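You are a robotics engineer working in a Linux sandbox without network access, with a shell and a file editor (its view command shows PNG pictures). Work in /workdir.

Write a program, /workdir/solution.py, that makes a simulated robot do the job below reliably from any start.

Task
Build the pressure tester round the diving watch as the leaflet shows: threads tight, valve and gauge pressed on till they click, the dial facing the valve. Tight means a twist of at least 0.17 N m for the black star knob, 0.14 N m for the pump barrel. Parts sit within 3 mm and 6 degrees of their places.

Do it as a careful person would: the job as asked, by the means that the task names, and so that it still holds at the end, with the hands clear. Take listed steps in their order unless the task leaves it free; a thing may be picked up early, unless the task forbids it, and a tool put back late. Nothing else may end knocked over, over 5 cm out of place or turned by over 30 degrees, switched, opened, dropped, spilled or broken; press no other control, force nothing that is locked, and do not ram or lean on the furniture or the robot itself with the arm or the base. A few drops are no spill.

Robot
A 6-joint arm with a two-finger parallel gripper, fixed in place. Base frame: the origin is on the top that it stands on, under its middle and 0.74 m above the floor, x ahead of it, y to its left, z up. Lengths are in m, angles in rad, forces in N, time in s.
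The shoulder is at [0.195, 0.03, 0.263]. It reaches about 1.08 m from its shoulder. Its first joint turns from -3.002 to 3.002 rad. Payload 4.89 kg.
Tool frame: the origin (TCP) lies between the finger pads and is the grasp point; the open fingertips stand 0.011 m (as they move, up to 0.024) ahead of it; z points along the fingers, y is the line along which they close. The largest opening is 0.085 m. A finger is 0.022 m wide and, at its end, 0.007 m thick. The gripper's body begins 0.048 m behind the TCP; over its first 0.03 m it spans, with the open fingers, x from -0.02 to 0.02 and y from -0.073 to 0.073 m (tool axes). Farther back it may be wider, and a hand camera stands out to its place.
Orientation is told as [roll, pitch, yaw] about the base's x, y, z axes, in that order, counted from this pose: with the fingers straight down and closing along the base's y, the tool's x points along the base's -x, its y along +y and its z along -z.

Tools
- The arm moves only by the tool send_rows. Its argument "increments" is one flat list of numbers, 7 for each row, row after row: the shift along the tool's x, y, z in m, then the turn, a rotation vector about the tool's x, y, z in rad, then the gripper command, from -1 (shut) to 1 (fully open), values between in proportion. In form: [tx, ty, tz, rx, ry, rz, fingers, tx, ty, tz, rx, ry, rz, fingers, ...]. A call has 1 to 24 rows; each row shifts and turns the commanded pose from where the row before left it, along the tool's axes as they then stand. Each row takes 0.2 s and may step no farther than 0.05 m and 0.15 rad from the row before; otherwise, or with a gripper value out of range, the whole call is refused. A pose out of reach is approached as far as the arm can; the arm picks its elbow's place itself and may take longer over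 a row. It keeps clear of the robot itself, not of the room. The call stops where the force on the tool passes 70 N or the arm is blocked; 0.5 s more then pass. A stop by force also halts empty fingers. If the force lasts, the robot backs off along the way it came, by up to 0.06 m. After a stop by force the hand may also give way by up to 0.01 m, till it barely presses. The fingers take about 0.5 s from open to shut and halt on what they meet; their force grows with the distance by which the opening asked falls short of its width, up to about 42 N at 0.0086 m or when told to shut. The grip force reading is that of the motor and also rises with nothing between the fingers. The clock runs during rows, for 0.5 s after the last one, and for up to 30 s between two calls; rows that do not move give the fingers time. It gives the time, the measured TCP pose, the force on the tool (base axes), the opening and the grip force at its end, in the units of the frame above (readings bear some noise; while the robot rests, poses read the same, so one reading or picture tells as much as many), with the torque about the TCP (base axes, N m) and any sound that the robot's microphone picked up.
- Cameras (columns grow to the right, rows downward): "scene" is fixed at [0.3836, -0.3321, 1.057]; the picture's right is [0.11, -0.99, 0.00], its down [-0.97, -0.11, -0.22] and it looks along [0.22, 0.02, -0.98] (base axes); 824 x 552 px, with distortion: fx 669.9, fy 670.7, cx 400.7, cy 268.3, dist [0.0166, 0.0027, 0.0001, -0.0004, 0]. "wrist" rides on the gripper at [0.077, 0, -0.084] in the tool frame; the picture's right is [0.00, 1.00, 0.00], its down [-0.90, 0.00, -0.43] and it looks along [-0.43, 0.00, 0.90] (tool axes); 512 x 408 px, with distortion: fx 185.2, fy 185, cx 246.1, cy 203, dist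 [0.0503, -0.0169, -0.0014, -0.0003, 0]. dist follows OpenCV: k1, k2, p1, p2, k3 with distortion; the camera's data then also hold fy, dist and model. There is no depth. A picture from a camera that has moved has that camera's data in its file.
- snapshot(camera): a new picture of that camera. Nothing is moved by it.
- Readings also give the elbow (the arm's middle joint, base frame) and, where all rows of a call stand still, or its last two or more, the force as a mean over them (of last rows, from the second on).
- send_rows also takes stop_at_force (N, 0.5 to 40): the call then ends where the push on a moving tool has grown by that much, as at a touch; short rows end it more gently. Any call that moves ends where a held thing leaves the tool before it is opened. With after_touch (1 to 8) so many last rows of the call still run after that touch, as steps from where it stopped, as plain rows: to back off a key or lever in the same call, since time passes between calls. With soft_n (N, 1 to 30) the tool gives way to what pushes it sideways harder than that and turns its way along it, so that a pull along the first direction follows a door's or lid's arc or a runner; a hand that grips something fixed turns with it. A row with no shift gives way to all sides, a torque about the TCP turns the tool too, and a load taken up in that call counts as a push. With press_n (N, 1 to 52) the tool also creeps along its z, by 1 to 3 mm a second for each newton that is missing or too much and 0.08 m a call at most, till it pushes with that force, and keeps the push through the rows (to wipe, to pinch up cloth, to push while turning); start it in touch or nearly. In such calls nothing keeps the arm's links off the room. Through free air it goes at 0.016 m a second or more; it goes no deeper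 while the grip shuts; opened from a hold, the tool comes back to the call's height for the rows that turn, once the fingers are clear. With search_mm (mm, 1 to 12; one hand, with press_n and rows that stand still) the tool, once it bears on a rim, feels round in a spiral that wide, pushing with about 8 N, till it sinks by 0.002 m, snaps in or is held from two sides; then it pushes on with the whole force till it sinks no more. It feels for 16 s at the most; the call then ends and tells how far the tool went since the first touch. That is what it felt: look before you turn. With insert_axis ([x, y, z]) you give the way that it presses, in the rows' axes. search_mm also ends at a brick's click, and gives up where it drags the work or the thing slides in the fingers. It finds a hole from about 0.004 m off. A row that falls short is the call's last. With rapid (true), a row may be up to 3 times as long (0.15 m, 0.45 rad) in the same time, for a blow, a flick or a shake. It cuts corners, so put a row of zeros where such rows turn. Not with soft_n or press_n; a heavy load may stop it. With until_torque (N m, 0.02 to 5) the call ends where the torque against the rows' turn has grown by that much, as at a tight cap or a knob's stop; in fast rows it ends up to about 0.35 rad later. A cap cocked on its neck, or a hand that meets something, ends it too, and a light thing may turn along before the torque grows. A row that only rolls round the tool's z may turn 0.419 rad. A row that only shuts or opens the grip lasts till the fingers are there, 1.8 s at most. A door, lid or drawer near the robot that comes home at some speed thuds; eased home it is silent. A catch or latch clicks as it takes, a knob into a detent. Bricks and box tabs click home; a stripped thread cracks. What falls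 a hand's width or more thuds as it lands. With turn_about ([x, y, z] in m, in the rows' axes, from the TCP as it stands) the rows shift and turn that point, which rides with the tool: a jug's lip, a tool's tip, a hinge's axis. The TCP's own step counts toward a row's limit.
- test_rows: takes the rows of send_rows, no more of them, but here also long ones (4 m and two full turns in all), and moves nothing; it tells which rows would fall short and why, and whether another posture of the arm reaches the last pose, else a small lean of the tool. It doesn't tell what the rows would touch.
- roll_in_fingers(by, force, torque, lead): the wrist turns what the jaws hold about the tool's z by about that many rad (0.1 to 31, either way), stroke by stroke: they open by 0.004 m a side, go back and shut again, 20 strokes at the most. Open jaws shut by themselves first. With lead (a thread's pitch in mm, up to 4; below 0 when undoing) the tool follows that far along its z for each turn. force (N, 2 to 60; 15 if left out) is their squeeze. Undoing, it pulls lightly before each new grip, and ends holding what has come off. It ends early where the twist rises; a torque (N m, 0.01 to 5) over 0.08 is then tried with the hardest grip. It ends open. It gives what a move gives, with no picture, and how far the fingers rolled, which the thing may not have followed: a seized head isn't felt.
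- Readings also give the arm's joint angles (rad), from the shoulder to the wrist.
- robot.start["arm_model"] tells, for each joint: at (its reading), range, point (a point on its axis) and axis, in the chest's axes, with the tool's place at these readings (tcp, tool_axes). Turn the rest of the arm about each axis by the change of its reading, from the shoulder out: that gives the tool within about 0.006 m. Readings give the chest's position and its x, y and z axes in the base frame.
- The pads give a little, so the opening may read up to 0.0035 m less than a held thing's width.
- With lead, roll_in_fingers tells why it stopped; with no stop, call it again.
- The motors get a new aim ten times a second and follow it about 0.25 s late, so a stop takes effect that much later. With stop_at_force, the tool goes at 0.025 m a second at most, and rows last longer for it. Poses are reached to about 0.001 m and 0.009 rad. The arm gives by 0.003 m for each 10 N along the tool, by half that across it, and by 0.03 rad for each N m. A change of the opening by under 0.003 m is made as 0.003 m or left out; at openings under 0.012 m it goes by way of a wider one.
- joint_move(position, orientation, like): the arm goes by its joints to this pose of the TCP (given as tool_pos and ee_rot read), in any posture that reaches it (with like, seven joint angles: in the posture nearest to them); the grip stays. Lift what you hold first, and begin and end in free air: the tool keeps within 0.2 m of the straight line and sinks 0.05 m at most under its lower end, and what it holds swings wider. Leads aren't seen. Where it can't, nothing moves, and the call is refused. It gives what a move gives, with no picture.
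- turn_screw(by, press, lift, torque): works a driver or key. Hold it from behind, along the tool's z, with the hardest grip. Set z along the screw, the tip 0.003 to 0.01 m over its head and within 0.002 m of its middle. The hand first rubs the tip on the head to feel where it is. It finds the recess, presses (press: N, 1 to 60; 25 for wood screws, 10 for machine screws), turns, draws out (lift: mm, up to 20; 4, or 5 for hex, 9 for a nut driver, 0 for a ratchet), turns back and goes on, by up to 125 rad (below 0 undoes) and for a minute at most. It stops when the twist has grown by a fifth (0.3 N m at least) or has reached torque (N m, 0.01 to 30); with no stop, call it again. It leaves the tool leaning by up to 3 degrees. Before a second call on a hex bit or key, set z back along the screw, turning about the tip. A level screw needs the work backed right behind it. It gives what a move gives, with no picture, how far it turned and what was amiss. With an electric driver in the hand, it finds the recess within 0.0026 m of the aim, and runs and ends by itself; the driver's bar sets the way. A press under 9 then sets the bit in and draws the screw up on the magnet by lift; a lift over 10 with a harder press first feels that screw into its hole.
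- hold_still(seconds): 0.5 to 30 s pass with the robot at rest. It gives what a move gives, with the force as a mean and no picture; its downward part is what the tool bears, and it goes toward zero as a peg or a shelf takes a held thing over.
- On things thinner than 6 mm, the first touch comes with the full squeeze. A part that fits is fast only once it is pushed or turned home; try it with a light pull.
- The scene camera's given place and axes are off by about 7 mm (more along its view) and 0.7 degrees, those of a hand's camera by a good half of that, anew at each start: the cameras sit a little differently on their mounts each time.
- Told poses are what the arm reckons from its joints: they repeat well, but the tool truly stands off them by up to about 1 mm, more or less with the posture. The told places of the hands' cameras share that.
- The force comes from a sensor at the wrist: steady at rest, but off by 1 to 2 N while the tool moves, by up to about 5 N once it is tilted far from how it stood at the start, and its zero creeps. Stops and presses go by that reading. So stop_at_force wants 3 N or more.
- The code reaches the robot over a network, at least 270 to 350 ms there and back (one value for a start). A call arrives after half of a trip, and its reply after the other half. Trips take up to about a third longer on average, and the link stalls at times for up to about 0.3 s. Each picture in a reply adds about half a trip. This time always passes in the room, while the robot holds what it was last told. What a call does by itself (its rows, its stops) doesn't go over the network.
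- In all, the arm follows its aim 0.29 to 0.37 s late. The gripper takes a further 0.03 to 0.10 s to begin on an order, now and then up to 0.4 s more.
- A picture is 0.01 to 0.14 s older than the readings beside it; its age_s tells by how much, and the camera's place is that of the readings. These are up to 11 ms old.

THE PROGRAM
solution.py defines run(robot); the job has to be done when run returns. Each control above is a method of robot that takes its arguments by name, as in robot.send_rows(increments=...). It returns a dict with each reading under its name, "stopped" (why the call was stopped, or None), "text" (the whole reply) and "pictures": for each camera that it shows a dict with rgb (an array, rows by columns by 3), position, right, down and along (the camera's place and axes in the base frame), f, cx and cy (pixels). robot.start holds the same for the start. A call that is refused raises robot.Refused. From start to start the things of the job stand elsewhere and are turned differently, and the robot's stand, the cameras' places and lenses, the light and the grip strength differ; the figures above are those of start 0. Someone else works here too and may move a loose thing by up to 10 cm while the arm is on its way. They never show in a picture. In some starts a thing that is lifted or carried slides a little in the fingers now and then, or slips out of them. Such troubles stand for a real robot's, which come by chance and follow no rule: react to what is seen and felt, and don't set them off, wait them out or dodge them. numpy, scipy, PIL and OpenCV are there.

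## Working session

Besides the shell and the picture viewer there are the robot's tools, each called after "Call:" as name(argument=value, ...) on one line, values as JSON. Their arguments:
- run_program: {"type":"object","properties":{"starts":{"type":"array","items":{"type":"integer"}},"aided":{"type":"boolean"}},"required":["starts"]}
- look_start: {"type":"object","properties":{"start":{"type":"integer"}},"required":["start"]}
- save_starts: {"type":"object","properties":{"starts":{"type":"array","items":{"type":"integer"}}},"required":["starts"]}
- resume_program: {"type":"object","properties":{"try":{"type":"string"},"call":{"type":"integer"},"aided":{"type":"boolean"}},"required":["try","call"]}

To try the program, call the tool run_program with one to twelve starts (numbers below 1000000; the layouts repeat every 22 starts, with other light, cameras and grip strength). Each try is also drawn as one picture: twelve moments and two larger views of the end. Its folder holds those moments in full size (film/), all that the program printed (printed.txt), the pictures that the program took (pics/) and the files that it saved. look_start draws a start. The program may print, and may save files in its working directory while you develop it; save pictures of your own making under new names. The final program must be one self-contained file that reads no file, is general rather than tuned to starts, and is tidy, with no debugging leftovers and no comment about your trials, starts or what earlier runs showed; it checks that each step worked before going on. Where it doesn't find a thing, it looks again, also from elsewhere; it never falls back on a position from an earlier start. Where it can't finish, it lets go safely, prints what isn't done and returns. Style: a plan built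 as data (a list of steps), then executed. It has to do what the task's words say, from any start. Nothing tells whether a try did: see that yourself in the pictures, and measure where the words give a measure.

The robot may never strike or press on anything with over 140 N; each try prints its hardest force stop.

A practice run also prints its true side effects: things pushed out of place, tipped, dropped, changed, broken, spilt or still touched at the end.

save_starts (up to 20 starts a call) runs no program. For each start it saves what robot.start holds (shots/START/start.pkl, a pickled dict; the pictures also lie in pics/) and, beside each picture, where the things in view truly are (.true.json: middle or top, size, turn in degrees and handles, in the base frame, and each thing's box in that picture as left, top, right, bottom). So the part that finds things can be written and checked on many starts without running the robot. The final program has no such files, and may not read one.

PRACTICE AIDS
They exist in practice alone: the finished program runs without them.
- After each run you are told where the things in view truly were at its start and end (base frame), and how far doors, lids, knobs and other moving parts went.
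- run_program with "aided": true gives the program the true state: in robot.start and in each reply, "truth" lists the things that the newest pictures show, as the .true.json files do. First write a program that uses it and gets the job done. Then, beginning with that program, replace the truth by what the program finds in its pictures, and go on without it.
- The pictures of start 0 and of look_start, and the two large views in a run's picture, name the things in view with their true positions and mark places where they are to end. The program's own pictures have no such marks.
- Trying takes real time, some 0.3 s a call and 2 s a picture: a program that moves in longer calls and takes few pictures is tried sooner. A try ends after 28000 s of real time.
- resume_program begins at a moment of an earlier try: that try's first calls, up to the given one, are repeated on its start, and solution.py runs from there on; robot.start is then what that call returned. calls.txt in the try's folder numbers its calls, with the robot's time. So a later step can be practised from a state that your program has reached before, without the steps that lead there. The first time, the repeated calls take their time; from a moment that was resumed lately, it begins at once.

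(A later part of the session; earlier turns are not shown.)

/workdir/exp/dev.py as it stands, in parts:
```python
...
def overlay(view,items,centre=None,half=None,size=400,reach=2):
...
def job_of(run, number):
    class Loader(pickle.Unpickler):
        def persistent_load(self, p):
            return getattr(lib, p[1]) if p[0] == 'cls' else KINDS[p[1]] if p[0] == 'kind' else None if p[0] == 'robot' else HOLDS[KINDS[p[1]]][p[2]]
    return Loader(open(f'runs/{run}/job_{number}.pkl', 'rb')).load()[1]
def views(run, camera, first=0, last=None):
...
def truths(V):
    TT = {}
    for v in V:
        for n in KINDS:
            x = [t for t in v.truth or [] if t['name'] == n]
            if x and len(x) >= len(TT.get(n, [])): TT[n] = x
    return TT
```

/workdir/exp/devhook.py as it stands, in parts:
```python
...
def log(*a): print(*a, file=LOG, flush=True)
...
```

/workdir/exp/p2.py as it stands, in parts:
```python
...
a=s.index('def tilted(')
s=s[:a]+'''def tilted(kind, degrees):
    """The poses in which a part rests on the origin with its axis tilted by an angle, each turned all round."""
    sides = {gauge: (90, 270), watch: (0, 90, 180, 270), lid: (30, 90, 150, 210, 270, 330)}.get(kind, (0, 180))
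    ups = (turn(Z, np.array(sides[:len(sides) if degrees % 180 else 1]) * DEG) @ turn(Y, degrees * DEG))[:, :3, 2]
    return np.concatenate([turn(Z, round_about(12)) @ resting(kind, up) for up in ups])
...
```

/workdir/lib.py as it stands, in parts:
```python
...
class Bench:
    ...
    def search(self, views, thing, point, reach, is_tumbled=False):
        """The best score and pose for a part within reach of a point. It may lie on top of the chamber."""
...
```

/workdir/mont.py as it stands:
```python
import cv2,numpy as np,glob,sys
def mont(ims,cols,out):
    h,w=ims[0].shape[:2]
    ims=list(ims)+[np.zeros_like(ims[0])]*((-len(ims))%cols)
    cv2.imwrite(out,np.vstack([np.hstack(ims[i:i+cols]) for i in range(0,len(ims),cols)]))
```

Call:
run_program(starts=[1,3,4,10,12,16], aided=true)

```text
start 1: the program ran to its end; ended at 746 s after 373 calls; force stops 0; side effects: none; picture: runs/022_start1/film.png
truly, at the start (base frame, m): tester base middle [0.237, -0.58, 0.067], turned -90.0 degrees; black seal ring middle [0.21, -0.301, 0.019], turned -90.0 degrees; watch stand middle [0.325, -0.383, 0.028], turned 115.0 degrees; diving watch middle [0.301, -0.215, 0.007], turned -76.0 degrees; clear cylinder middle [0.456, -0.315, 0.046], turned 140.0 degrees; orange lip seal middle [0.356, -0.573, 0.014], turned 26.0 degrees; chamber lid middle [0.225, -0.862, 0.025], turned 72.0 degrees; pump plunger middle [0.476, -0.914, 0.045], turned 141.0 degrees; black star knob middle [0.45, -0.535, 0.008], turned 27.0 degrees; black star knob middle [0.453, -0.622, 0.008], turned 60.0 degrees; black star knob middle [0.111, -0.606, 0.008], turned -80.0 degrees; pressure gauge middle [0.155, -0.757, 0.016], turned 170.0 degrees; red bleed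 valve middle [0.477, -0.846, 0.007], turned 160.0 degrees; pump barrel middle [0.263, -0.76, 0.021], turned 59.0 degrees; knob board middle [0.37, -0.58, 0.004], turned -90.0 degrees; pressure tester leaflet middle [0.587, -0.588, 0.133], turned -90.0 degrees
truly, at the end (base frame, m): tester base middle [0.237, -0.58, 0.067], turned -90.0 degrees; black seal ring middle [0.21, -0.301, 0.019], turned -90.0 degrees; watch stand middle [0.325, -0.383, 0.028], turned 115.0 degrees; diving watch middle [0.301, -0.215, 0.007], turned -76.0 degrees; clear cylinder middle [0.398, -0.406, 0.038], turned 151.0 degrees; orange lip seal middle [0.356, -0.573, 0.014], turned 26.0 degrees; chamber lid middle [0.225, -0.862, 0.025], turned 71.0 degrees; pump plunger middle [0.476, -0.914, 0.045], turned 141.0 degrees; black star knob middle [0.45, -0.535, 0.008], turned 27.0 degrees; black star knob middle [0.453, -0.622, 0.008], turned 60.0 degrees; black star knob middle [0.111, -0.606, 0.008], turned -80.0 degrees; pressure gauge middle [0.154, -0.757, 0.015], turned 168.0 degrees; red bleed valve middle [0.26, -0.874, 0.032], turned -74.0 degrees; pump barrel middle [0.263, -0.76, 0.021], turned 59.0 degrees; seal board middle [0.305, -0.356, 0.01], turned -90.0 degrees; knob board middle [0.37, -0.58, 0.004], turned -90.0 degrees
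probe: the part slipped out of the fingers

start 3: the program ran to its end; ended at 610 s after 301 calls; force stops 1, the hardest at 70 N; side effects: none; picture: runs/022_start3/film.png
truly, at the start (base frame, m): tester base middle [0.244, -0.589, 0.067], turned -89.0 degrees; black seal ring middle [0.21, -0.301, 0.019], turned -90.0 degrees; watch stand middle [0.437, -0.334, 0.028], turned 30.0 degrees; diving watch middle [0.308, -0.229, 0.007], turned -50.0 degrees; clear cylinder middle [0.439, -0.439, 0.046], turned 2.0 degrees; orange lip seal middle [0.246, -0.383, 0.014], turned 75.0 degrees; chamber lid middle [0.116, -0.729, 0.017], turned 89.0 degrees; pump plunger middle [0.373, -0.697, 0.045], turned 84.0 degrees; black star knob middle [0.455, -0.642, 0.008], turned 26.0 degrees; black star knob middle [0.421, -0.573, 0.008], turned 145.0 degrees; black star knob middle [0.413, -0.497, 0.008], turned -137.0 degrees; pressure gauge middle [0.385, -0.645, 0.018], turned -149.0 degrees; red bleed valve middle [0.413, -0.918, 0.007], turned -105.0 degrees; pump barrel middle [0.418, -0.874, 0.02], turned 101.0 degrees
truly, at the end (base frame, m): tester base middle [0.244, -0.589, 0.067], turned -89.0 degrees; black seal ring middle [0.21, -0.301, 0.019], turned -90.0 degrees; watch stand middle [0.437, -0.334, 0.028], turned 30.0 degrees; diving watch middle [0.308, -0.229, 0.007], turned -50.0 degrees; clear cylinder middle [0.393, -0.408, 0.038], turned -90.0 degrees; orange lip seal middle [0.246, -0.383, 0.014], turned 75.0 degrees; chamber lid middle [0.116, -0.73, 0.017], turned 88.0 degrees; pump plunger middle [0.373, -0.697, 0.045], turned 84.0 degrees; black star knob middle [0.455, -0.642, 0.008], turned 26.0 degrees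; black star knob middle [0.421, -0.573, 0.008], turned 145.0 degrees; black star knob middle [0.413, -0.497, 0.008], turned -137.0 degrees; pressure gauge middle [0.385, -0.645, 0.018], turned -149.0 degrees; red bleed valve middle [0.153, -0.731, 0.024], turned 170.0 degrees; pump barrel middle [0.418, -0.874, 0.02], turned 101.0 degrees; seal board middle [0.305, -0.356, 0.01], turned -90.0 degrees; knob board middle [0.37, -0.58, 0.004], turned -90.0 degrees

start 4: the program ran to its end; ended at 729 s after 352 calls; force stops 0; side effects: none; picture: runs/022_start4/film.png
truly, at the start (base frame, m): tester base middle [0.243, 0.578, 0.067], turned 45.0 degrees; black seal ring middle [0.095, 0.315, 0.019], turned 58.0 degrees; watch stand middle [-0.065, 0.346, 0.012], turned -25.0 degrees; diving watch middle [0.108, 0.6, 0.015], turned -91.0 degrees; clear cylinder middle [0.039, 0.506, 0.048], turned -89.0 degrees; orange lip seal middle [0.37, 0.515, 0.006], turned -130.0 degrees; chamber lid middle [0.311, 0.831, 0.025], turned -65.0 degrees; pump plunger middle [0.324, 0.973, 0.045], turned -154.0 degrees; black star knob middle [0.323, 0.417, 0.008], turned -44.0 degrees; black star knob middle [0.155, 0.672, 0.016], turned 130.0 degrees; black star knob middle [0.061, 0.693, 0.008], turned -39.0 degrees; pressure gauge middle [0.419, 0.614, 0.01], turned -164.0 degrees; red bleed valve middle [0.153, 0.778, 0.007], turned -69.0 degrees; pump barrel middle [0.546, 0.6, 0.013], turned -74.0 degrees; seal board middle [0.045, 0.412, 0.01], turned 58.0 degrees; knob board middle [0.128, 0.658, 0.004], turned 46.0 degrees
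truly, at the end (base frame, m): tester base middle [0.243, 0.578, 0.067], turned 45.0 degrees; black seal ring middle [0.095, 0.315, 0.019], turned 58.0 degrees; watch stand middle [-0.065, 0.346, 0.012], turned -25.0 degrees; diving watch middle [0.109, 0.6, 0.015], turned -91.0 degrees; clear cylinder middle [0.016, 0.582, 0.034], turned -31.0 degrees; orange lip seal middle [0.37, 0.515, 0.006], turned -130.0 degrees; chamber lid middle [0.31, 0.832, 0.025], turned -66.0 degrees; pump plunger middle [0.324, 0.973, 0.045], turned -154.0 degrees; black star knob middle [0.323, 0.417, 0.008], turned -44.0 degrees; black star knob middle [0.155, 0.672, 0.016], turned 130.0 degrees; black star knob middle [0.061, 0.693, 0.008], turned -39.0 degrees; pressure gauge middle [0.419, 0.614, 0.01], turned -164.0 degrees; red bleed valve middle [0.236, 0.789, 0.015], turned 68.0 degrees; pump barrel middle [0.546, 0.6, 0.013], turned -74.0 degrees; knob board middle [0.128, 0.658, 0.004], turned 46.0 degrees; seal board middle [0.045, 0.412, 0.01], turned 58.0 degrees
probe: the part slipped out of the fingers

start 10: the program ran to its end; ended at 695 s after 327 calls; force stops 0; side effects: none; picture: runs/022_start10/film.png
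truly, at the start (base frame, m): tester base middle [0.237, -0.48, 0.067], turned -90.0 degrees; black seal ring middle [0.21, -0.201, 0.019], turned -90.0 degrees; watch stand middle [0.073, -0.322, 0.02], turned 176.0 degrees; diving watch middle [0.348, -0.321, 0.015], turned -55.0 degrees; clear cylinder middle [0.416, -0.1, 0.04], turned -144.0 degrees; orange lip seal middle [0.262, -0.33, 0.014], turned 128.0 degrees; chamber lid middle [0.219, -0.778, 0.025], turned -134.0 degrees; pump plunger middle [0.378, -0.784, 0.053], turned 5.0 degrees; black star knob middle [0.31, -0.509, 0.012], turned -99.0 degrees; black star knob middle [0.358, -0.408, 0.016], turned 115.0 degrees; black star knob middle [0.13, -0.401, 0.008], turned 165.0 degrees; pressure gauge middle [0.422, -0.579, 0.01], turned 114.0 degrees; red bleed valve middle [0.437, -0.723, 0.015], turned 117.0 degrees; pump barrel middle [0.415, -0.497, 0.017], turned -80.0 degrees; pressure tester leaflet middle [0.581, -0.48, 0.133], turned -90.0 degrees; seal board middle [0.305, -0.256, 0.01], turned -90.0 degrees
truly, at the end (base frame, m): tester base middle [0.237, -0.48, 0.067], turned -90.0 degrees; black seal ring middle [0.21, -0.201, 0.019], turned -90.0 degrees; watch stand middle [0.073, -0.322, 0.02], turned 176.0 degrees; diving watch middle [0.348, -0.321, 0.015], turned -55.0 degrees; clear cylinder middle [0.391, -0.23, 0.038], turned 0.0 degrees; orange lip seal middle [0.262, -0.33, 0.014], turned 128.0 degrees; chamber lid middle [0.225, -0.776, 0.025], turned -145.0 degrees; pump plunger middle [0.378, -0.784, 0.053], turned 5.0 degrees; black star knob middle [0.31, -0.509, 0.012], turned -99.0 degrees; black star knob middle [0.358, -0.408, 0.016], turned 115.0 degrees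; black star knob middle [0.13, -0.401, 0.008], turned 165.0 degrees; pressure gauge middle [0.422, -0.579, 0.01], turned 114.0 degrees; red bleed valve middle [0.191, -0.752, 0.029], turned -146.0 degrees; pump barrel middle [0.415, -0.497, 0.017], turned -80.0 degrees; seal board middle [0.305, -0.256, 0.01], turned -90.0 degrees; pressure tester leaflet middle [0.581, -0.48, 0.133], turned -90.0 degrees

start 12: the program ran to its end; ended at 600 s after 312 calls; force stops 0; side effects: none; picture: runs/022_start12/film.png
truly, at the start (base frame, m): tester base middle [0.247, -0.467, 0.067], turned -90.0 degrees; black seal ring middle [0.207, -0.185, 0.019], turned -86.0 degrees; watch stand middle [0.329, -0.253, 0.028], turned -29.0 degrees; diving watch middle [0.362, -0.348, 0.007], turned 5.0 degrees; clear cylinder middle [0.427, -0.179, 0.048], turned -142.0 degrees; orange lip seal middle [0.191, -0.294, 0.014], turned 134.0 degrees; chamber lid middle [0.199, -0.688, 0.025], turned -164.0 degrees; pump plunger middle [0.245, -0.799, 0.053], turned -176.0 degrees; black star knob middle [0.09, -0.503, 0.008], turned -132.0 degrees; black star knob middle [0.36, -0.563, 0.016], turned 2.0 degrees; black star knob middle [0.416, -0.396, 0.008], turned -107.0 degrees; pressure gauge middle [0.456, -0.809, 0.01], turned 132.0 degrees; red bleed valve middle [0.182, -0.803, 0.015], turned -34.0 degrees; pump barrel middle [0.091, -0.683, 0.017], turned 57.0 degrees; pressure tester leaflet middle [0.581, -0.48, 0.133], turned -90.0 degrees; seal board middle [0.305, -0.233, 0.01], turned -86.0 degrees
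truly, at the end (base frame, m): tester base middle [0.247, -0.467, 0.067], turned -90.0 degrees; black seal ring middle [0.207, -0.185, 0.019], turned -86.0 degrees; watch stand middle [0.329, -0.253, 0.028], turned -29.0 degrees; diving watch middle [0.362, -0.348, 0.007], turned 5.0 degrees; clear cylinder middle [0.403, -0.495, 0.037], turned -60.0 degrees; orange lip seal middle [0.191, -0.294, 0.014], turned 134.0 degrees; chamber lid middle [0.199, -0.687, 0.025], turned -165.0 degrees; pump plunger middle [0.245, -0.8, 0.053], turned -176.0 degrees; black star knob middle [0.09, -0.503, 0.008], turned -132.0 degrees; black star knob middle [0.36, -0.563, 0.016], turned 2.0 degrees; black star knob middle [0.416, -0.396, 0.008], turned -107.0 degrees; pressure gauge middle [0.456, -0.809, 0.01], turned 132.0 degrees; red bleed valve middle [0.19, -0.651, 0.032], turned -62.0 degrees; pump barrel middle [0.091, -0.684, 0.017], turned 56.0 degrees; pressure tester leaflet middle [0.581, -0.48, 0.133], turned -90.0 degrees; knob board middle [0.37, -0.531, 0.004], turned -86.0 degrees
cyl: the clear cylinder has been moved

start 16: the program ran to its end; ended at 644 s after 301 calls; force stops 0; side effects: none; picture: runs/022_start16/film.png
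truly, at the start (base frame, m): tester base middle [0.578, -0.244, 0.067], turned -46.0 degrees; black seal ring middle [0.361, -0.064, 0.019], turned -45.0 degrees; watch stand middle [0.534, -0.074, 0.028], turned 56.0 degrees; diving watch middle [0.398, 0.078, 0.007], turned 3.0 degrees; clear cylinder middle [0.387, -0.291, 0.04], turned 107.0 degrees; orange lip seal middle [0.479, -0.134, 0.014], turned -139.0 degrees; chamber lid middle [0.81, -0.432, 0.025], turned 71.0 degrees; pump plunger middle [0.843, -0.248, 0.053], turned -147.0 degrees; black star knob middle [0.474, -0.342, 0.008], turned -4.0 degrees; black star knob middle [0.759, -0.137, 0.008], turned -23.0 degrees; black star knob middle [0.726, -0.098, 0.008], turned -165.0 degrees; pressure gauge middle [0.813, -0.29, 0.018], turned 148.0 degrees; red bleed valve middle [0.678, -0.485, 0.007], turned -99.0 degrees; pump barrel middle [0.976, -0.294, 0.017], turned -71.0 degrees; seal board middle [0.467, -0.036, 0.01], turned -45.0 degrees; pressure tester leaflet middle [0.821, 0.0, 0.133], turned -45.0 degrees
truly, at the end (base frame, m): tester base middle [0.578, -0.244, 0.067], turned -46.0 degrees; black seal ring middle [0.361, -0.064, 0.019], turned -45.0 degrees; watch stand middle [0.534, -0.074, 0.028], turned 56.0 degrees; diving watch middle [0.398, 0.078, 0.007], turned 3.0 degrees; clear cylinder middle [0.654, -0.111, 0.038], turned 31.0 degrees; orange lip seal middle [0.479, -0.134, 0.014], turned -139.0 degrees; chamber lid middle [0.796, -0.43, 0.025], turned 81.0 degrees; pump plunger middle [0.843, -0.247, 0.053], turned -147.0 degrees; black star knob middle [0.474, -0.342, 0.008], turned -4.0 degrees; black star knob middle [0.759, -0.137, 0.008], turned -23.0 degrees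; black star knob middle [0.726, -0.098, 0.008], turned -165.0 degrees; pressure gauge middle [0.812, -0.29, 0.018], turned 148.0 degrees; red bleed valve middle [0.855, -0.445, 0.007], turned -112.0 degrees; pump barrel middle [0.976, -0.294, 0.017], turned -71.0 degrees; knob board middle [0.672, -0.148, 0.004], turned -45.0 degrees; pressure tester leaflet middle [0.821, 0.0, 0.133], turned -45.0 degrees
cyl: the clear cylinder has been moved
```

```bash
cd /workdir; for k in 1 3 4 10; do echo "### $k"; grep -E '^(AIM|PROBE|DOWN|LETGO|END|inspected|pressed|trouble|PRINT|CYL)' runs/022_start$k/log.txt | cut -c1-170; done
```

```text
### 1
PRINT probe: the part slipped out of the fingers
AIM [ 262.  -873.9   56.1] tool y [0.3  0.95 0.  ] valve [ 260. -874.   41.] tilt 2 lid [ 225. -862.   25.] yaw 72.0 tilt 0 now [-0.2 -0.5  9.1]
PROBE [-0.2  0.5 10.5] [-0.4  0.4  6.3] [-0.1  0.2  1.1] 0 valve [ 260. -874.   39.] tilt 0 lid [ 224. -862.   25.] yaw 72.0 tilt 0
PROBE [1.5 0.2 9.4] [1.3 0.2 6.7] [-0.6  0.6  1.7] 0 
PROBE [-0.3  0.2 10.5] [-0.1  0.2  7.5] [ 0.1 -0.3  0.8] 0 
PROBE [-0.9  1.2  9.3] [-0.7  0.7  6.4] [0.6 0.7 0.9] 0 
PROBE [-0.2  0.3  9.4] [-0.3  0.1  6.4] [ 0.2 -0.1  1.4] 0 
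PROBE [-1.  -0.7  9.6] [-0.6 -0.7  6.6] [-0.2  0.3  0.9] 0 
PROBE [ 0.4 -0.5  9.4] [ 0.6 -0.5  6.1] [-0.2  0.3  1.1] 0 
PROBE [ 1.3  0.1 10.1] [1.2 0.  7.4] [ 0.1 -0.4  0.7] 0 valve [ 261. -874.   40.] tilt 2 lid [ 225. -862.   25.] yaw 72.0 tilt 0
PROBE [1.9 0.9 9.3] [1.2 1.6 6.1] [-0.7  0.4  0.7] 0 
PROBE [1.2 1.7 9.7] [1.1 1.4 6.2] [ 0.4 -0.2  1.3] 0 
PROBE [-0.6  1.7 10.1] [-1.   1.8  6. ] [-0.4 -0.2  1.5] 0 
PROBE [-1.4  1.1  9. ] [-1.5  0.8  6.2] [0.3 0.  1. ] 0 
PROBE [-1.6  1.  10. ] [-2.2  0.4  7. ] [0.  0.  0.9] 0 
PROBE [-1.  -1.   8.9] [-1.  -1.1  5.8] [0.5 0.5 1.5] 0 
PROBE [-0.9 -1.   9.9] [-0.8 -1.2  5.9] [-0.1 -0.5  1.7] 0 valve [ 259. -875.   39.] tilt 2 lid [ 225. -863.   25.] yaw 71.0 tilt 0
PROBE [ 1.3 -1.8  9.3] [ 0.7 -1.6  5.6] [-0.2 -0.2  0.8] 0 
PROBE [ 1.2 -0.6  9.5] [ 1.2 -0.9  5.5] [0.1 0.6 0.7] 0 
PROBE [2.7 0.4 9.7] [2.5 0.3 6. ] [ 0.7 -0.9  1. ] 0 
PROBE [1.7 1.2 9. ] [2.1 1.5 5.6] [ 0.  -0.1  1.2] 0 
PROBE [0.7 2.6 9.6] [0.5 2.4 5.9] [-0.5  0.7  1.6] 0 
PROBE [-1.1  2.6  9.8] [-1.3  2.6  5.3] [ 0.5 -0.1  0.8] 0 
PROBE [-2.   1.9  9.2] [-1.9  1.6  5.2] [0.  0.1 0.7] 0 valve [ 259. -872.   39.] tilt 5 lid [ 225. -860.   25.] yaw 71.0 tilt 0
PROBE [-2.1  0.3  9.1] [-2.9 -0.   5.5] [0.  0.5 0.7] 0 
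PROBE [-2.2 -1.   9.6] [-2.4 -0.9  5.9] [-0.4 -0.4  0.7] 0 
PROBE [-1.  -2.1  9.1] [-1.1 -1.9  6.6] [-0.1  0.3  1. ] 0 
PROBE [ 0.7 -2.3  9.4] [ 0.5 -2.3  6.3] [ 0.1 -0.3  0.2] 0 
PROBE [ 2.1 -2.1  9.2] [ 1.9 -2.4  6.5] [ 0.4 -0.1  1.3] 0 
DOWN 3 [-0.7  0.4  4.8] [ 0.2 -0.1  1.6] 0 valve [ 260. -874.   39.] tilt 1 lid [ 225. -861.   25.] yaw 70.0 tilt 0
DOWN 5 [-0.7  0.5  4.6] [0.2 0.1 1.7] 0 valve [ 260. -874.   38.] tilt 1 lid [ 225. -861.   25.] yaw 70.0 tilt 0
DOWN 8 [-0.7  0.5  4.5] [-0.1  0.2  2. ] 0 valve [ 260. -874.   38.] tilt 1 lid [ 225. -861.   25.] yaw 70.0 tilt 0
DOWN 12 [-0.4  0.3  2.2] [-0.1  0.   1.4] 0 valve [ 260. -874.   36.] tilt 1 lid [ 225. -861.   25.] yaw 70.0 tilt 0
DOWN 16 [-0.4  0.1  1.6] [ 1.1  2.8 16.2] 0 valve [ 260. -874.   35.] tilt 1 lid [ 225. -862.   25.] yaw 70.0 tilt 0
LETGO valve [ 260. -874.   36.] tilt 0 lid [ 225. -862.   25.] yaw 70.0 tilt 0
inspected 0.64 [0.7 3.5] 0.7 err [ 0.8  0.5 -0.2] tilt 0.7 true 0 yaw 17 z 0.036
pressed 40 1
inspected 0.63 [ 0.6 -1.6] 1.6 err [ 1.4  0.3 -1.3] tilt 1.6 true 0 yaw 16 z 0.032
END valve [ 260. -874.   32.] tilt 0 lid [ 225. -862.   25.] yaw 71.0 tilt 0 1
CYL [ 398. -406.   38.] 80
CYL END {'name': 'clear cylinder', 'centre': [0.398, -0.406, 0.038], 'size': [0.06, 0.058, 0.08], 'yaw': 151.0, 'tilt': 90, 'foot_top_z': [-0.003, 0.078]} 90
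### 3
AIM [ 153.7 -730.    49. ] tool y [-0.02 -1.    0.01] valve [ 154. -729.   34.] tilt 2 lid [ 116. -729.   17.] yaw 89.0 tilt 0 now [0.7 0.5 9.3]
PROBE [-0.1 -0.1  9. ] [-0.4 -0.3  5.9] [-0.2  0.3  0.8] 0 valve [ 153. -729.   31.] tilt 1 lid [ 116. -729.   17.] yaw 89.0 tilt 0
PROBE [ 1.2  0.4 10. ] [ 1.5 -0.4  5.9] [ 0.4 -0.7  0.7] 0 
PROBE [0.8 1.7 9. ] [0.4 1.4 4.7] [ 0.6 -0.5  1.2] 0 
PROBE [-0.1 -0.   9.7] [0.  0.2 4.6] [-0.1  0.3  0.7] 0 
PROBE [-0.8 -0.2  9.5] [-0.7 -0.   4.7] [0.3 0.1 0.8] 0 
PROBE [-0.5 -0.8  8.8] [ 0.1 -0.7  4.4] [0.5 0.  1.5] 0 
PROBE [ 0.1 -0.8  9.5] [ 0.  -0.7  4.9] [-0.6 -0.2  0.8] 0 
PROBE [2.1 0.3 9.9] [ 2.1 -0.6  4.3] [-0.4  0.   1.2] 0 valve [ 155. -730.   31.] tilt 8 lid [ 116. -729.   17.] yaw 89.0 tilt 0
PROBE [1.3 1.2 9.6] [1.3 1.1 3.8] [-0.3 -0.2  0.9] 0 
PROBE [0.5 1.1 8.8] [1.3 1.9 3.6] [ 0.7 -0.2  1.9] 0 
PROBE [-0.8  1.1  9.5] [-0.6  1.4  4.1] [ 0.5 -0.9  0.4] 0 
PROBE [-0.3  1.5 10. ] [-0.2  0.8  4.2] [-0.2  0.3  1.3] 0 
PROBE [-2.  -0.  10.4] [-1.9  0.1  4. ] [ 0.6 -0.1  1.1] 0 
PROBE [-0.3 -0.5  8.7] [-0.8 -0.5  3.5] [0.4 0.4 1.2] 0 
PROBE [-0.3 -1.3  9.9] [ 0.1 -1.8  3.6] [ 0.6 -0.1  0.9] 0 valve [ 153. -731.   31.] tilt 3 lid [ 115. -730.   17.] yaw 88.0 tilt 0
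PROBE [ 0.7 -1.5  9.4] [ 1.1 -1.5  3.1] [-0.9 -0.4  1.4] 0 
PROBE [ 1.  -1.4  9.2] [ 1.8 -1.   2.9] [-0.3  0.4  1.1] 0 
PROBE [ 2.5  0.5 10.2] [ 2.5 -0.4  2.9] [ 0.3 -0.9  1.4] 0 
PROBE [2.5 2.2 9.7] [2.6 2.3 3.6] [ 0.  -0.2  0.8] 0 
PROBE [1.6 2.1 9.3] [1.5 1.9 3.7] [-0.3  0.1  0.1] 0 
PROBE [-0.1  2.8  8.7] [-0.1  2.7  3.7] [ 0.3 -0.4  0.4] 0 
PROBE [-1.9  1.9  8.7] [-1.9  1.1  4.3] [ 0.  -0.2  0.4] 0 valve [ 151. -728.   32.] tilt 8 lid [ 116. -729.   17.] yaw 89.0 tilt 0
PROBE [-2.6  0.7  9.9] [-2.3  0.1  4.1] [-0.3  0.5  0.3] 0 
PROBE [-1.5 -1.6 10. ] [-1.7 -1.3  4. ] [0.3 0.3 0.8] 0 
PROBE [-1.  -2.5  9.5] [-0.8 -2.   3.8] [0.3 0.1 0.9] 0 
PROBE [ 0.9 -2.4  9.5] [ 1.5 -2.   3.2] [ 0.7 -0.6  1.1] 0 
PROBE [ 2.3 -1.4  9.7] [ 2.5 -2.2  2.4] [-0.2  0.3  1.5] 0 
DOWN 3 [ 1.8 -1.5  2.2] [0.8 0.3 1.1] 0 valve [ 155. -731.   31.] tilt 6 lid [ 116. -730.   17.] yaw 88.0 tilt 0
DOWN 5 [ 1.8 -1.8  2. ] [0.6 0.9 1.9] 0 valve [ 155. -731.   30.] tilt 6 lid [ 116. -730.   17.] yaw 88.0 tilt 0
DOWN 8 [ 1.7 -1.8  1.8] [0.4 0.8 2.6] 0 valve [ 155. -731.   30.] tilt 6 lid [ 116. -730.   17.] yaw 88.0 tilt 0
DOWN 12 [ 1.6 -1.8  0. ] [ 0.7  3.6 11.2] 0 valve [ 155. -731.   29.] tilt 6 lid [ 116. -730.   17.] yaw 88.0 tilt 0
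DOWN 16 [ 1.4 -1.6 -0.6] [ 1.7  4.  15.9] 0 valve [ 154. -731.   28.] tilt 6 lid [ 116. -730.   17.] yaw 88.0 tilt 0
LETGO valve [ 153. -731.   28.] tilt 0 lid [ 116. -730.   17.] yaw 88.0 tilt 0
inspected 0.67 [0.8 3.7] 1.0 err [ 1.6 -0.6 -0.2] tilt 1.0 true 0 yaw -101 z 0.028
pressed 40 1
inspected 0.65 [ 1.1 -0.7] 0.7 err [ 1.7 -1.1 -0.5] tilt 0.7 true 1 yaw -101 z 0.024
END valve [ 153. -731.   24.] tilt 1 lid [ 116. -730.   17.] yaw 88.0 tilt 0 1
CYL [ 393. -408.   38.] 62
CYL END {'name': 'clear cylinder', 'centre': [0.393, -0.408, 0.038], 'size': [0.06, 0.058, 0.08], 'yaw': -90.0, 'tilt': 90, 'foot_top_z': [-0.003, 0.079]} 72
### 4
PRINT probe: the part slipped out of the fingers
AIM [277.6 814.4  57. ] tool y [-0.43  0.9  -0.  ] valve [277. 815.  42.] tilt 1 lid [311. 831.  25.] yaw -65.0 tilt 0 now [-0.1  0.4  9.7]
PROBE [ 0.5 -0.3  9.3] [ 0.5 -0.2  6.7] [0.  0.3 1.5] 0 valve [278. 815.  39.] tilt 1 lid [311. 831.  25.] yaw -65.0 tilt 0
PROBE [ 0.5 -0.2  9.7] [ 0.7 -0.1  6.4] [-0.2  0.1  1.2] 0 
PROBE [ 0.3  1.2 10.2] [0.3 1.3 6.2] [0.8 0.  1.1] 0 
PROBE [-0.6  0.4  9.9] [-0.1  0.9  6.2] [-0.8 -0.4  1.7] 0 
PROBE [-0.6 -0.5 10.1] [-0.5 -0.2  6.1] [0.4 0.5 1.1] 0 
PROBE [-0.5  0.2 10. ] [-0.3 -0.2  5.9] [-0.1  0.7  1.5] 0 
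PROBE [ 0.7 -0.7  9.4] [ 0.7 -0.8  6.4] [ 0.8 -0.2  1.4] 0 
PROBE [ 1.9 -0.4  9.1] [ 1.8 -0.2  5.7] [-0.3 -0.7  1.1] 0 valve [279. 815.  39.] tilt 6 lid [311. 830.  25.] yaw -65.0 tilt 0
PROBE [1.4 0.9 9.1] [1.5 1.3 5.4] [1.  0.5 1.8] 0 
PROBE [0.2 0.8 9.3] [0.3 1.2 5.8] [-0.3 -0.3  0.8] 0 
PROBE [-0.2  2.3 10.4] [-0.2  2.   5.3] [0.2 0.2 2. ] 0 
PROBE [-1.5  1.4  9.3] [-1.5  1.2  5.2] [-0.2  0.1  0.9] 0 
PROBE [-1.1 -0.1  9.2] [-1. -0.  5.] [-0.1 -0.4  0.6] 0 
PROBE [-1.5 -1.   9.9] [-1.4 -0.8  4.9] [-0.3 -0.8  1.3] 0 
PROBE [-0.4 -1.4  9.6] [-0.5 -1.   4.9] [-0.9  0.3  1.1] 0 valve [277. 814.  39.] tilt 1 lid [311. 830.  25.] yaw -64.0 tilt 0
PROBE [ 0.4 -1.5  9.4] [ 0.6 -1.4  4.9] [-0.1  0.4  1.7] 0 
PROBE [ 0.8 -1.   9.7] [ 0.9 -0.8  5.4] [1.3 1.2 1.8] 0 
PROBE [ 2.4 -0.3  9.4] [ 2.3 -0.4  4.9] [0.6 0.1 1.2] 0 
PROBE [ 2.1  1.2 10.1] [2.2 1.4 5.2] [-0.4  0.6  2. ] 0 
PROBE [1.  3.  9.9] [1.1 2.9 4.5] [-0.1  0.   1.4] 0 
PROBE [-0.4  2.1  9.1] [-1.1  2.8  5. ] [0.4 0.6 1.1] 0 
PROBE [-1.7  0.7  8.7] [-1.7  0.8  5.5] [0.  0.4 1. ] 0 valve [275. 815.  40.] tilt 8 lid [310. 832.  25.] yaw -66.0 tilt 0
PROBE [-2.2  0.2 10.1] [-2.8  0.5  5.6] [0.6 0.1 0.8] 0 
PROBE [-1.3 -1.4  9.5] [-1.5 -1.7  5.3] [-0.4  0.5  1.4] 0 
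PROBE [-1.2 -1.7 10. ] [-1.  -1.7  5.4] [0.  0.2 1.5] 0 
PROBE [ 0.7 -2.8 10. ] [ 0.6 -2.8  5.2] [0.3 0.6 1.1] 0 
PROBE [ 1.6 -0.9 10.2] [ 2.3 -1.2  4.9] [0.1 0.5 1.2] 0 
DOWN 3 [0.3 0.2 5. ] [-0.2  0.4  1.2] 0 valve [277. 815.  40.] tilt 8 lid [310. 832.  25.] yaw -66.0 tilt 0
DOWN 5 [0.3 0.2 5. ] [0.  0.2 1.1] 0 valve [277. 815.  40.] tilt 9 lid [310. 832.  25.] yaw -66.0 tilt 0
DOWN 8 [0.4 0.2 5. ] [-0.3  0.4  1.1] 0 valve [277. 815.  40.] tilt 9 lid [310. 832.  25.] yaw -66.0 tilt 0
DOWN 12 [0.4 0.3 4.9] [-0.3  0.   1.2] 0 valve [277. 815.  40.] tilt 9 lid [310. 832.  25.] yaw -66.0 tilt 0
DOWN 16 [1.1 0.9 4.6] [0.4 0.5 1.3] 0 valve [278. 815.  40.] tilt 10 lid [310. 832.  25.] yaw -66.0 tilt 0
LETGO valve [236. 789.  15.] tilt 86 lid [310. 832.  25.] yaw -66.0 tilt 0
trouble the red bleed valve is not at its seat
END valve [236. 789.  15.] tilt 86 lid [310. 832.  25.] yaw -66.0 tilt 0 0
CYL [ 16. 582.  34.] 79
CYL END {'name': 'clear cylinder', 'centre': [0.016, 0.582, 0.034], 'size': [0.06, 0.058, 0.08], 'yaw': -31.0, 'tilt': 97, 'foot_top_z': [0.0, 0.067]} 89
### 10
AIM [ 192.5 -751.7   59.8] tool y [0.7  0.71 0.  ] valve [ 192. -750.   43.] tilt 1 lid [ 219. -778.   25.] yaw -134.0 tilt 0 now [0.2 0.5 9.5]
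PROBE [0.3 0.4 9.5] [ 0.3 -0.3  5.2] [-0.5 -0.5  0.6] 0 valve [ 192. -751.   39.] tilt 4 lid [ 219. -778.   25.] yaw -134.0 tilt 0
PROBE [0.1 0.8 9.1] [0.3 0.2 5.2] [-0.3  0.5  0.6] 0 
PROBE [ 0.3  0.4 10.2] [0.4 0.9 5.1] [0.3 0.  0.7] 0 
PROBE [ 0.1  1.1 10.4] [0.5 0.6 5.4] [1.2 0.1 1.8] 0 
PROBE [-0.5  0.6 10.2] [-1.9  0.5 -3.2] [0.6 0.  0.6] 0 
PROBE [-0.2 -0.3  9.5] [-0.3 -1.  -2.8] [ 0.6 -0.5  0.3] 0 
PROBE [ 0.8 -0.7  8.9] [ 0.9 -0.2 -4. ] [ 0.4  0.2 -0.5] 0 
PROBE [ 1.6 -0.1  9.6] [ 1.7 -0.1 -2.5] [-0.2  0.   0.5] 0 valve [ 194. -751.   31.] tilt 4 lid [ 225. -776.   25.] yaw -145.0 tilt 0
PROBE [0.6 0.7 9.8] [ 0.7  1.1 -2.6] [-0.7  0.3  1.6] 0 
PROBE [0.9 1.4 9.3] [ 0.7  1.2 -2.9] [-0.3 -0.2  0.9] 0 
PROBE [-1.3  0.9  9.3] [-1.   1.5 -3.3] [ 0.1 -0.2  0.7] 0 
PROBE [-1.6  1.3  9.4] [-1.8  1.3 -2.8] [-0.8 -0.3  0.9] 0 
PROBE [-1.6 -0.5  9.6] [-1.4 -0.2 -3.3] [-0.2 -0.1  0.5] 0 
PROBE [-1.4 -1.1 10. ] [-1.4 -0.8 -2.7] [0.3 0.  1. ] 0 
PROBE [-0.4 -2.   9.1] [-0.2 -1.5 -3.5] [0.1 0.1 0.4] 0 valve [ 191. -753.   30.] tilt 3 lid [ 225. -776.   25.] yaw -145.0 tilt 0
PROBE [ 0.7 -1.6  9.3] [ 0.7 -1.2 -3.4] [-0.1  0.2  0.8] 0 
PROBE [ 0.7 -1.2  9.2] [ 1.  -0.7 -2.9] [-0.4  0.4  0.5] 0 
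PROBE [ 2.6 -0.6  9.8] [ 3.  -0.2 -2.4] [0.6 0.2 2.9] 0 
PROBE [2.  1.7 9.7] [ 1.7  1.7 -2.5] [-0.2  0.   0.5] 0 
PROBE [0.2 2.8 9.8] [ 0.4  2.7 -2.7] [1.1 0.7 0.9] 0 
PROBE [-1.6  2.4 10.1] [-1.7  2.6 -2.3] [-0.8  0.6  1.7] 0 
PROBE [-2.5  1.5  9.3] [-2.6  1.8 -4. ] [-0.5  0.5  1.5] 0 valve [ 189. -749.   30.] tilt 4 lid [ 225. -776.   25.] yaw -145.0 tilt 0
PROBE [-2.2  0.4  9.9] [-2.3  0.6 -3.1] [-0.2 -0.4  0.5] 0 
PROBE [-1.9 -1.7  9.1] [-2.1 -1.2 -2.7] [-0.1  0.2 -0.1] 0 
PROBE [-1.  -2.4  9.1] [-0.8 -2.2 -3.8] [0.4 0.2 0.7] 0 
PROBE [ 1.7 -2.9  8.9] [ 1.6 -2.6 -3.2] [-0.1  0.   0.5] 0 
PROBE [ 1.1 -1.2  9.8] [ 1.4 -1.2 -2.8] [-0.2  0.3  0. ] 0 
DOWN 3 [-0.9 -0.6 -2.9] [-0.6  0.4  0.7] 0 valve [ 191. -752.   31.] tilt 3 lid [ 225. -776.   25.] yaw -145.0 tilt 0
DOWN 5 [-1.  -0.7 -4. ] [-0.3  0.3  0.4] 0 valve [ 191. -752.   30.] tilt 3 lid [ 225. -776.   25.] yaw -145.0 tilt 0
DOWN 8 [-1.  -0.6 -3.8] [-0.7  0.5  0.5] 0 valve [ 191. -752.   30.] tilt 3 lid [ 225. -776.   25.] yaw -145.0 tilt 0
DOWN 12 [-1.1 -0.7 -5.2] [-0.6  0.5  3.1] 0 valve [ 191. -752.   29.] tilt 3 lid [ 225. -776.   25.] yaw -145.0 tilt 0
DOWN 16 [-1.1 -0.8 -5.2] [-0.2 -0.4  3.4] 0 valve [ 191. -752.   29.] tilt 3 lid [ 225. -776.   25.] yaw -145.0 tilt 0
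LETGO valve [ 191. -752.   29.] tilt 0 lid [ 225. -776.   25.] yaw -145.0 tilt 0
inspected 0.39 [ 3.8 -6.9] 2.4 err [ 1.9  2.7 -3.4] tilt 2.4 true 0 yaw -57 z 0.029
pressed 40 0
inspected 0.67 [ 8.8 -3.6] 1.4 err [ 0.9 -1.4 -0.1] tilt 1.4 true 0 yaw -56 z 0.029
END valve [ 191. -752.   29.] tilt 0 lid [ 225. -776.   25.] yaw -145.0 tilt 0 0
CYL [ 391. -230.   38.] 70
CYL END {'name': 'clear cylinder', 'centre': [0.391, -0.23, 0.038], 'size': [0.06, 0.058, 0.08], 'yaw': 0.0, 'tilt': 90, 'foot_top_z': [-0.003, 0.079]} 80
```

```bash
cd /workdir && for k in 12 16; do echo "### $k"; grep -E '^(AIM|PROBE|DOWN|LETGO|END|inspected|pressed|trouble|PRINT|CYL)' runs/022_start$k/log.txt | cut -c1-140 | awk '!/^PROBE/ || NR<11 || /valve/'; done; ls runs/022_start1/film | head -20; grep -n "snap" runs/022_start1/log.txt | sed -n '52,70p'
```

```text
### 12
AIM [ 189.7 -652.1   56.6] tool y [ 0.96  0.27 -0.  ] valve [ 189. -652.   42.] tilt 1 lid [ 199. -688.   25.] yaw -164.0 tilt 0 now [-0.5  
PROBE [0.5 0.1 9.2] [ 0.5 -0.2  6.3] [ 0.2 -0.2  1. ] 0 valve [ 190. -652.   38.] tilt 1 lid [ 200. -688.   25.] yaw -165.0 tilt 0
PROBE [ 0.3 -0.2 10. ] [ 0.5 -0.3  6.8] [-0.2  0.2  0.9] 0 
PROBE [1.7 0.7 8.6] [1.4 0.6 6.2] [-0.3  0.2  1.7] 0 
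PROBE [-0.9  0.6  9.4] [-0.6  0.5  6.9] [-0.3 -0.6  0.8] 0 
PROBE [-0.5  0.6  9.6] [-0.4 -0.2  6.8] [0.6 0.5 0.5] 0 
PROBE [-0.7 -0.2  8.5] [-0.7 -0.3  7.3] [ 0.6 -0.3  0.8] 0 
PROBE [ 0.3 -1.4  9.8] [ 0.1 -1.6  7.2] [-0.1 -0.1  0.8] 0 
PROBE [ 1.5  0.3 10.1] [1.3 0.4 6.1] [ 0.3 -0.1  1.3] 0 valve [ 191. -652.   38.] tilt 1 lid [ 200. -688.   25.] yaw -165.0 tilt 0
PROBE [ 1.3  0.3 10.1] [1.5 0.9 5.9] [0.  0.3 1.5] 0 
PROBE [-0.9 -2.3  9.1] [-0.5 -2.   7.2] [ 0.1 -0.3  0.8] 0 valve [ 189. -654.   40.] tilt 1 lid [ 200. -687.   25.] yaw -166.0 tilt 0
PROBE [-2.   0.8  9.1] [-2.3  0.9  7.3] [-0.1 -0.1  0.6] 0 valve [ 187. -650.   40.] tilt 4 lid [ 200. -686.   25.] yaw -166.0 tilt 0
DOWN 3 [ 0.8 -0.2  5.6] [-0.1  0.6  1.9] 0 valve [ 190. -651.   38.] tilt 5 lid [ 199. -686.   25.] yaw -165.0 tilt 0
DOWN 5 [ 0.9 -0.2  5.3] [-0.1  0.7  2. ] 0 valve [ 190. -651.   38.] tilt 5 lid [ 199. -686.   25.] yaw -165.0 tilt 0
DOWN 8 [ 1.  -0.   5.1] [-0.3  0.8  2.8] 0 valve [ 190. -651.   38.] tilt 5 lid [ 199. -686.   25.] yaw -165.0 tilt 0
DOWN 12 [ 1.  -0.2  2.7] [-0.2  0.9  1.4] 0 valve [ 190. -651.   35.] tilt 5 lid [ 199. -686.   25.] yaw -165.0 tilt 0
DOWN 16 [ 1.1 -0.  -0.6] [-0.2  5.8 14.3] 1 valve [ 190. -651.   32.] tilt 5 lid [ 199. -687.   25.] yaw -165.0 tilt 0
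LETGO valve [ 190. -651.   32.] tilt 5 lid [ 199. -687.   25.] yaw -165.0 tilt 0
inspected 0.71 [ 0.4 -0.3] 4.7 err [-0.1 -0.1 -0.4] tilt 4.7 true 5 yaw 28 z 0.032
pressed 40 1
inspected 0.68 [ 0.6 -0.7] 0.9 err [-0.3  0.3 -0.8] tilt 0.9 true 0 yaw 28 z 0.032
END valve [ 190. -651.   32.] tilt 0 lid [ 199. -687.   25.] yaw -165.0 tilt 0 1
PRINT cyl: the clear cylinder has been moved
CYL [ 403. -495.   37.] 66
CYL END {'name': 'clear cylinder', 'centre': [0.403, -0.495, 0.037], 'size': [0.06, 0.058, 0.08], 'yaw': -60.0, 'tilt': 79, 'foot_top_z': [-
### 16
AIM [ 846.2 -445.7   55.9] tool y [0.32 0.95 0.01] valve [ 845. -445.   42.] tilt 3 lid [ 810. -432.   25.] yaw 71.0 tilt 0 now [ 0.3 -0.6  
PROBE [0.2 1.1 9.4] [0.1 0.8 3.5] [0.2 0.3 0.8] 0 valve [ 845. -444.   36.] tilt 0 lid [ 809. -433.   27.] yaw 74.0 tilt 10
PROBE [-0.3  0.  10. ] [ 0.4 -0.1  3.6] [0.  0.1 1. ] 0 
PROBE [-0.2  0.3  9.9] [-0.4  0.7  3.6] [0.2 0.3 0.9] 0 
PROBE [-0.4  0.6  9.9] [-1.1  0.9  3.9] [ 0.3 -0.2  0.5] 0 
PROBE [-0.6 -0.5  9.7] [-0.4 -0.5  4.8] [0.1 0.8 1. ] 0 
PROBE [-0.1 -0.8  9.6] [-0.  -0.6  4.8] [-0.2  0.3  1.1] 0 
PROBE [-0.2 -0.6  9.3] [ 0.2 -1.   4.6] [0.2 0.6 0.7] 0 
PROBE [ 1.7  0.5 10.1] [1.6 0.2 4.4] [ 0.4 -0.3  1. ] 0 valve [ 845. -444.   38.] tilt 13 lid [ 799. -431.   25.] yaw 78.0 tilt 1
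PROBE [0.8 0.7 9.4] [0.9 0.7 4.4] [-0.6 -0.4  1. ] 0 
PROBE [-0.3 -1.6  9.6] [-0.2 -1.7  3.8] [ 0.6 -0.2  0.1] 0 valve [ 843. -445.   37.] tilt 12 lid [ 798. -431.   25.] yaw 79.0 tilt 0
PROBE [-2.5  1.1 10. ] [-2.2  0.9  5. ] [0.  0.2 0.8] 0 valve [ 841. -443.   38.] tilt 13 lid [ 798. -431.   25.] yaw 79.0 tilt 1
DOWN 3 [ 0.9 -1.2 -3.2] [-0.9  0.5  0.9] 0 valve [ 845. -445.   30.] tilt 12 lid [ 798. -431.   25.] yaw 79.0 tilt 0
DOWN 5 [ 1.  -1.2 -3.2] [-0.9  0.1  0.9] 0 valve [ 845. -445.   30.] tilt 12 lid [ 798. -431.   25.] yaw 79.0 tilt 0
DOWN 8 [ 1.6 -1.3 -4.6] [ 0.6 -0.9  1.9] 0 valve [ 845. -445.   29.] tilt 12 lid [ 799. -432.   27.] yaw 80.0 tilt 7
DOWN 12 [ 1.4 -1.3 -4.7] [ 0.3 -0.7  1.9] 0 valve [ 845. -445.   28.] tilt 12 lid [ 799. -432.   28.] yaw 80.0 tilt 7
DOWN 16 [ 1.3 -1.5 -5.8] [ 1.4 -1.6  4.2] 0 valve [ 845. -445.   28.] tilt 12 lid [ 799. -433.   29.] yaw 80.0 tilt 11
LETGO valve [ 855. -445.    7.] tilt 90 lid [ 796. -430.   25.] yaw 81.0 tilt 0
trouble the red bleed valve is not at its seat
END valve [ 855. -445.    7.] tilt 90 lid [ 796. -430.   25.] yaw 81.0 tilt 0 0
PRINT cyl: the clear cylinder has been moved
CYL [ 654. -111.   38.] 66
CYL END {'name': 'clear cylinder', 'centre': [0.654, -0.111, 0.038], 'size': [0.06, 0.058, 0.08], 'yaw': 31.0, 'tilt': 90, 'foot_top_z': [-0
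00_0s.png
01_27s.png
02_56s.png
03_105s.png
04_134s.png
05_186s.png
06_246s.png
07_306s.png
08_385s.png
09_478s.png
10_631s.png
11_746s.png
200:161 snap 51
213:171 snap 52
218:174 snap 53
225:177 snap 54
234:183 snap 55
239:187 snap 56
268:209 snap 57
297:231 snap 58
326:253 snap 59
356:275 snap 60
361:277 snap 61
366:279 snap 62
372:282 snap 63
377:284 snap 64
382:288 snap 65
388:292 snap 66
390:294 snap 67
392:296 snap 68
404:306 send 6 {'press_n': 40} t609 [ 260.3 -875.5   67.6] F [-1.1  9.6 39. ] T [0.27, 0.08, 0.01] o 0.0 36.5  {'heard': 'snap'}
```

```bash
cd /workdir && for k in 12 16; do ./lq 022_start$k 200 | awk '/===== 2/,0' | head -9; done; cat > exp/t61.py <<'EOF'
from dev import *
import re
ims=[]
for run in ('022_start1','022_start3','022_start4','022_start10','022_start12','022_start16'):
    job=job_of(run,99); b=job.bench
    n=int(re.search(r'CYL \[.*\] (\d+)',open(f'runs/{run}/log.txt').read()).group(1))
    V=views(run,b.camera,n,n+10); t=truths(V)['clear cylinder'][0]
    for v in (V[0],V[4],V[5],V[7]):
        ims.append(overlay(v,[],np.array(t['centre']),0.07,300))
cv2.imwrite('v/a.png',np.vstack([np.hstack(ims[i:i+4]) for i in range(0,24,4)]).copy())
EOF
rm -f v/a.png; python3 exp/t61.py
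```

```text
===== 2 cyl call 244 t 456.2
located cylinder 0.62 [ 427.  -179.2   47.8] err [-0.  -0.2 -0.2] tilt 0.1 true 0
TAKE lean 45 hold 0 at [ 3.9  0.  74.9] cost 0.62 open 75.2 75.2 tilts [45, 45] to [ 427.8 -469.6   37.5] tilt 90
PRINT cyl: the clear cylinder has been moved
located cylinder 0.62 [ 427.  -179.5   47.7] err [-0.  -0.5 -0.3] tilt 0.3 true 0
TAKE lean 45 hold 0 at [ 3.9  0.  74.9] cost 0.61 open 75.2 75.2 tilts [45, 45] to [ 427.8 -469.6   37.5] tilt 90
reached 0.35 [-0.   0.8 -0.5] [-0.3  0.2  0.2]
in hand [ 0.1 -0.2  0.1] [ 0.1 -0.   0.1] [0.31 0.34] err [-0.1  0.  -0.2] tilt 0.1 true 0
in hand [ 0.2 -0.1  0.2] [ 0. -0.  0.] [0.04 0.1 ] err [0.3 0.3 0.7] tilt 89.8 true 90
===== 2 cyl call 232 t 486.3
located cylinder 0.58 [ 387.1 -292.8   40.5] err [ 0.1 -1.8  0.5] tilt 0.7 true 0
TAKE lean -45 hold 0 at [-3.9  0.  74.9] cost 0.61 open 75.2 75.2 tilts [44, 45] to [618.4 -91.8  37.5] tilt 90
PRINT cyl: the clear cylinder has been moved
located cylinder 0.58 [ 387.9 -292.5   40.3] err [ 0.9 -1.5  0.3] tilt 0.3 true 0
TAKE lean 45 hold 0 at [ 6.7  0.  77.7] cost 0.61 open 75.2 75.2 tilts [45, 45] to [ 673.  -146.5   37.5] tilt 90
reached 0.46 [ 0.4 -0.   0.2] [-0.1 -0.2 -0.1]
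in hand [-1.6  0.3 -1.6] [0.9 1.3 0.9] [0.3  0.38] err [ 2.4 -2.3  0.7] tilt 1.4 true 0
in hand [-1.6  0.2 -1.6] [0.9 1.2 0.9] [0.21 0.29] err [ 0.1 -0.5  1.9] tilt 90.1 true 91
```

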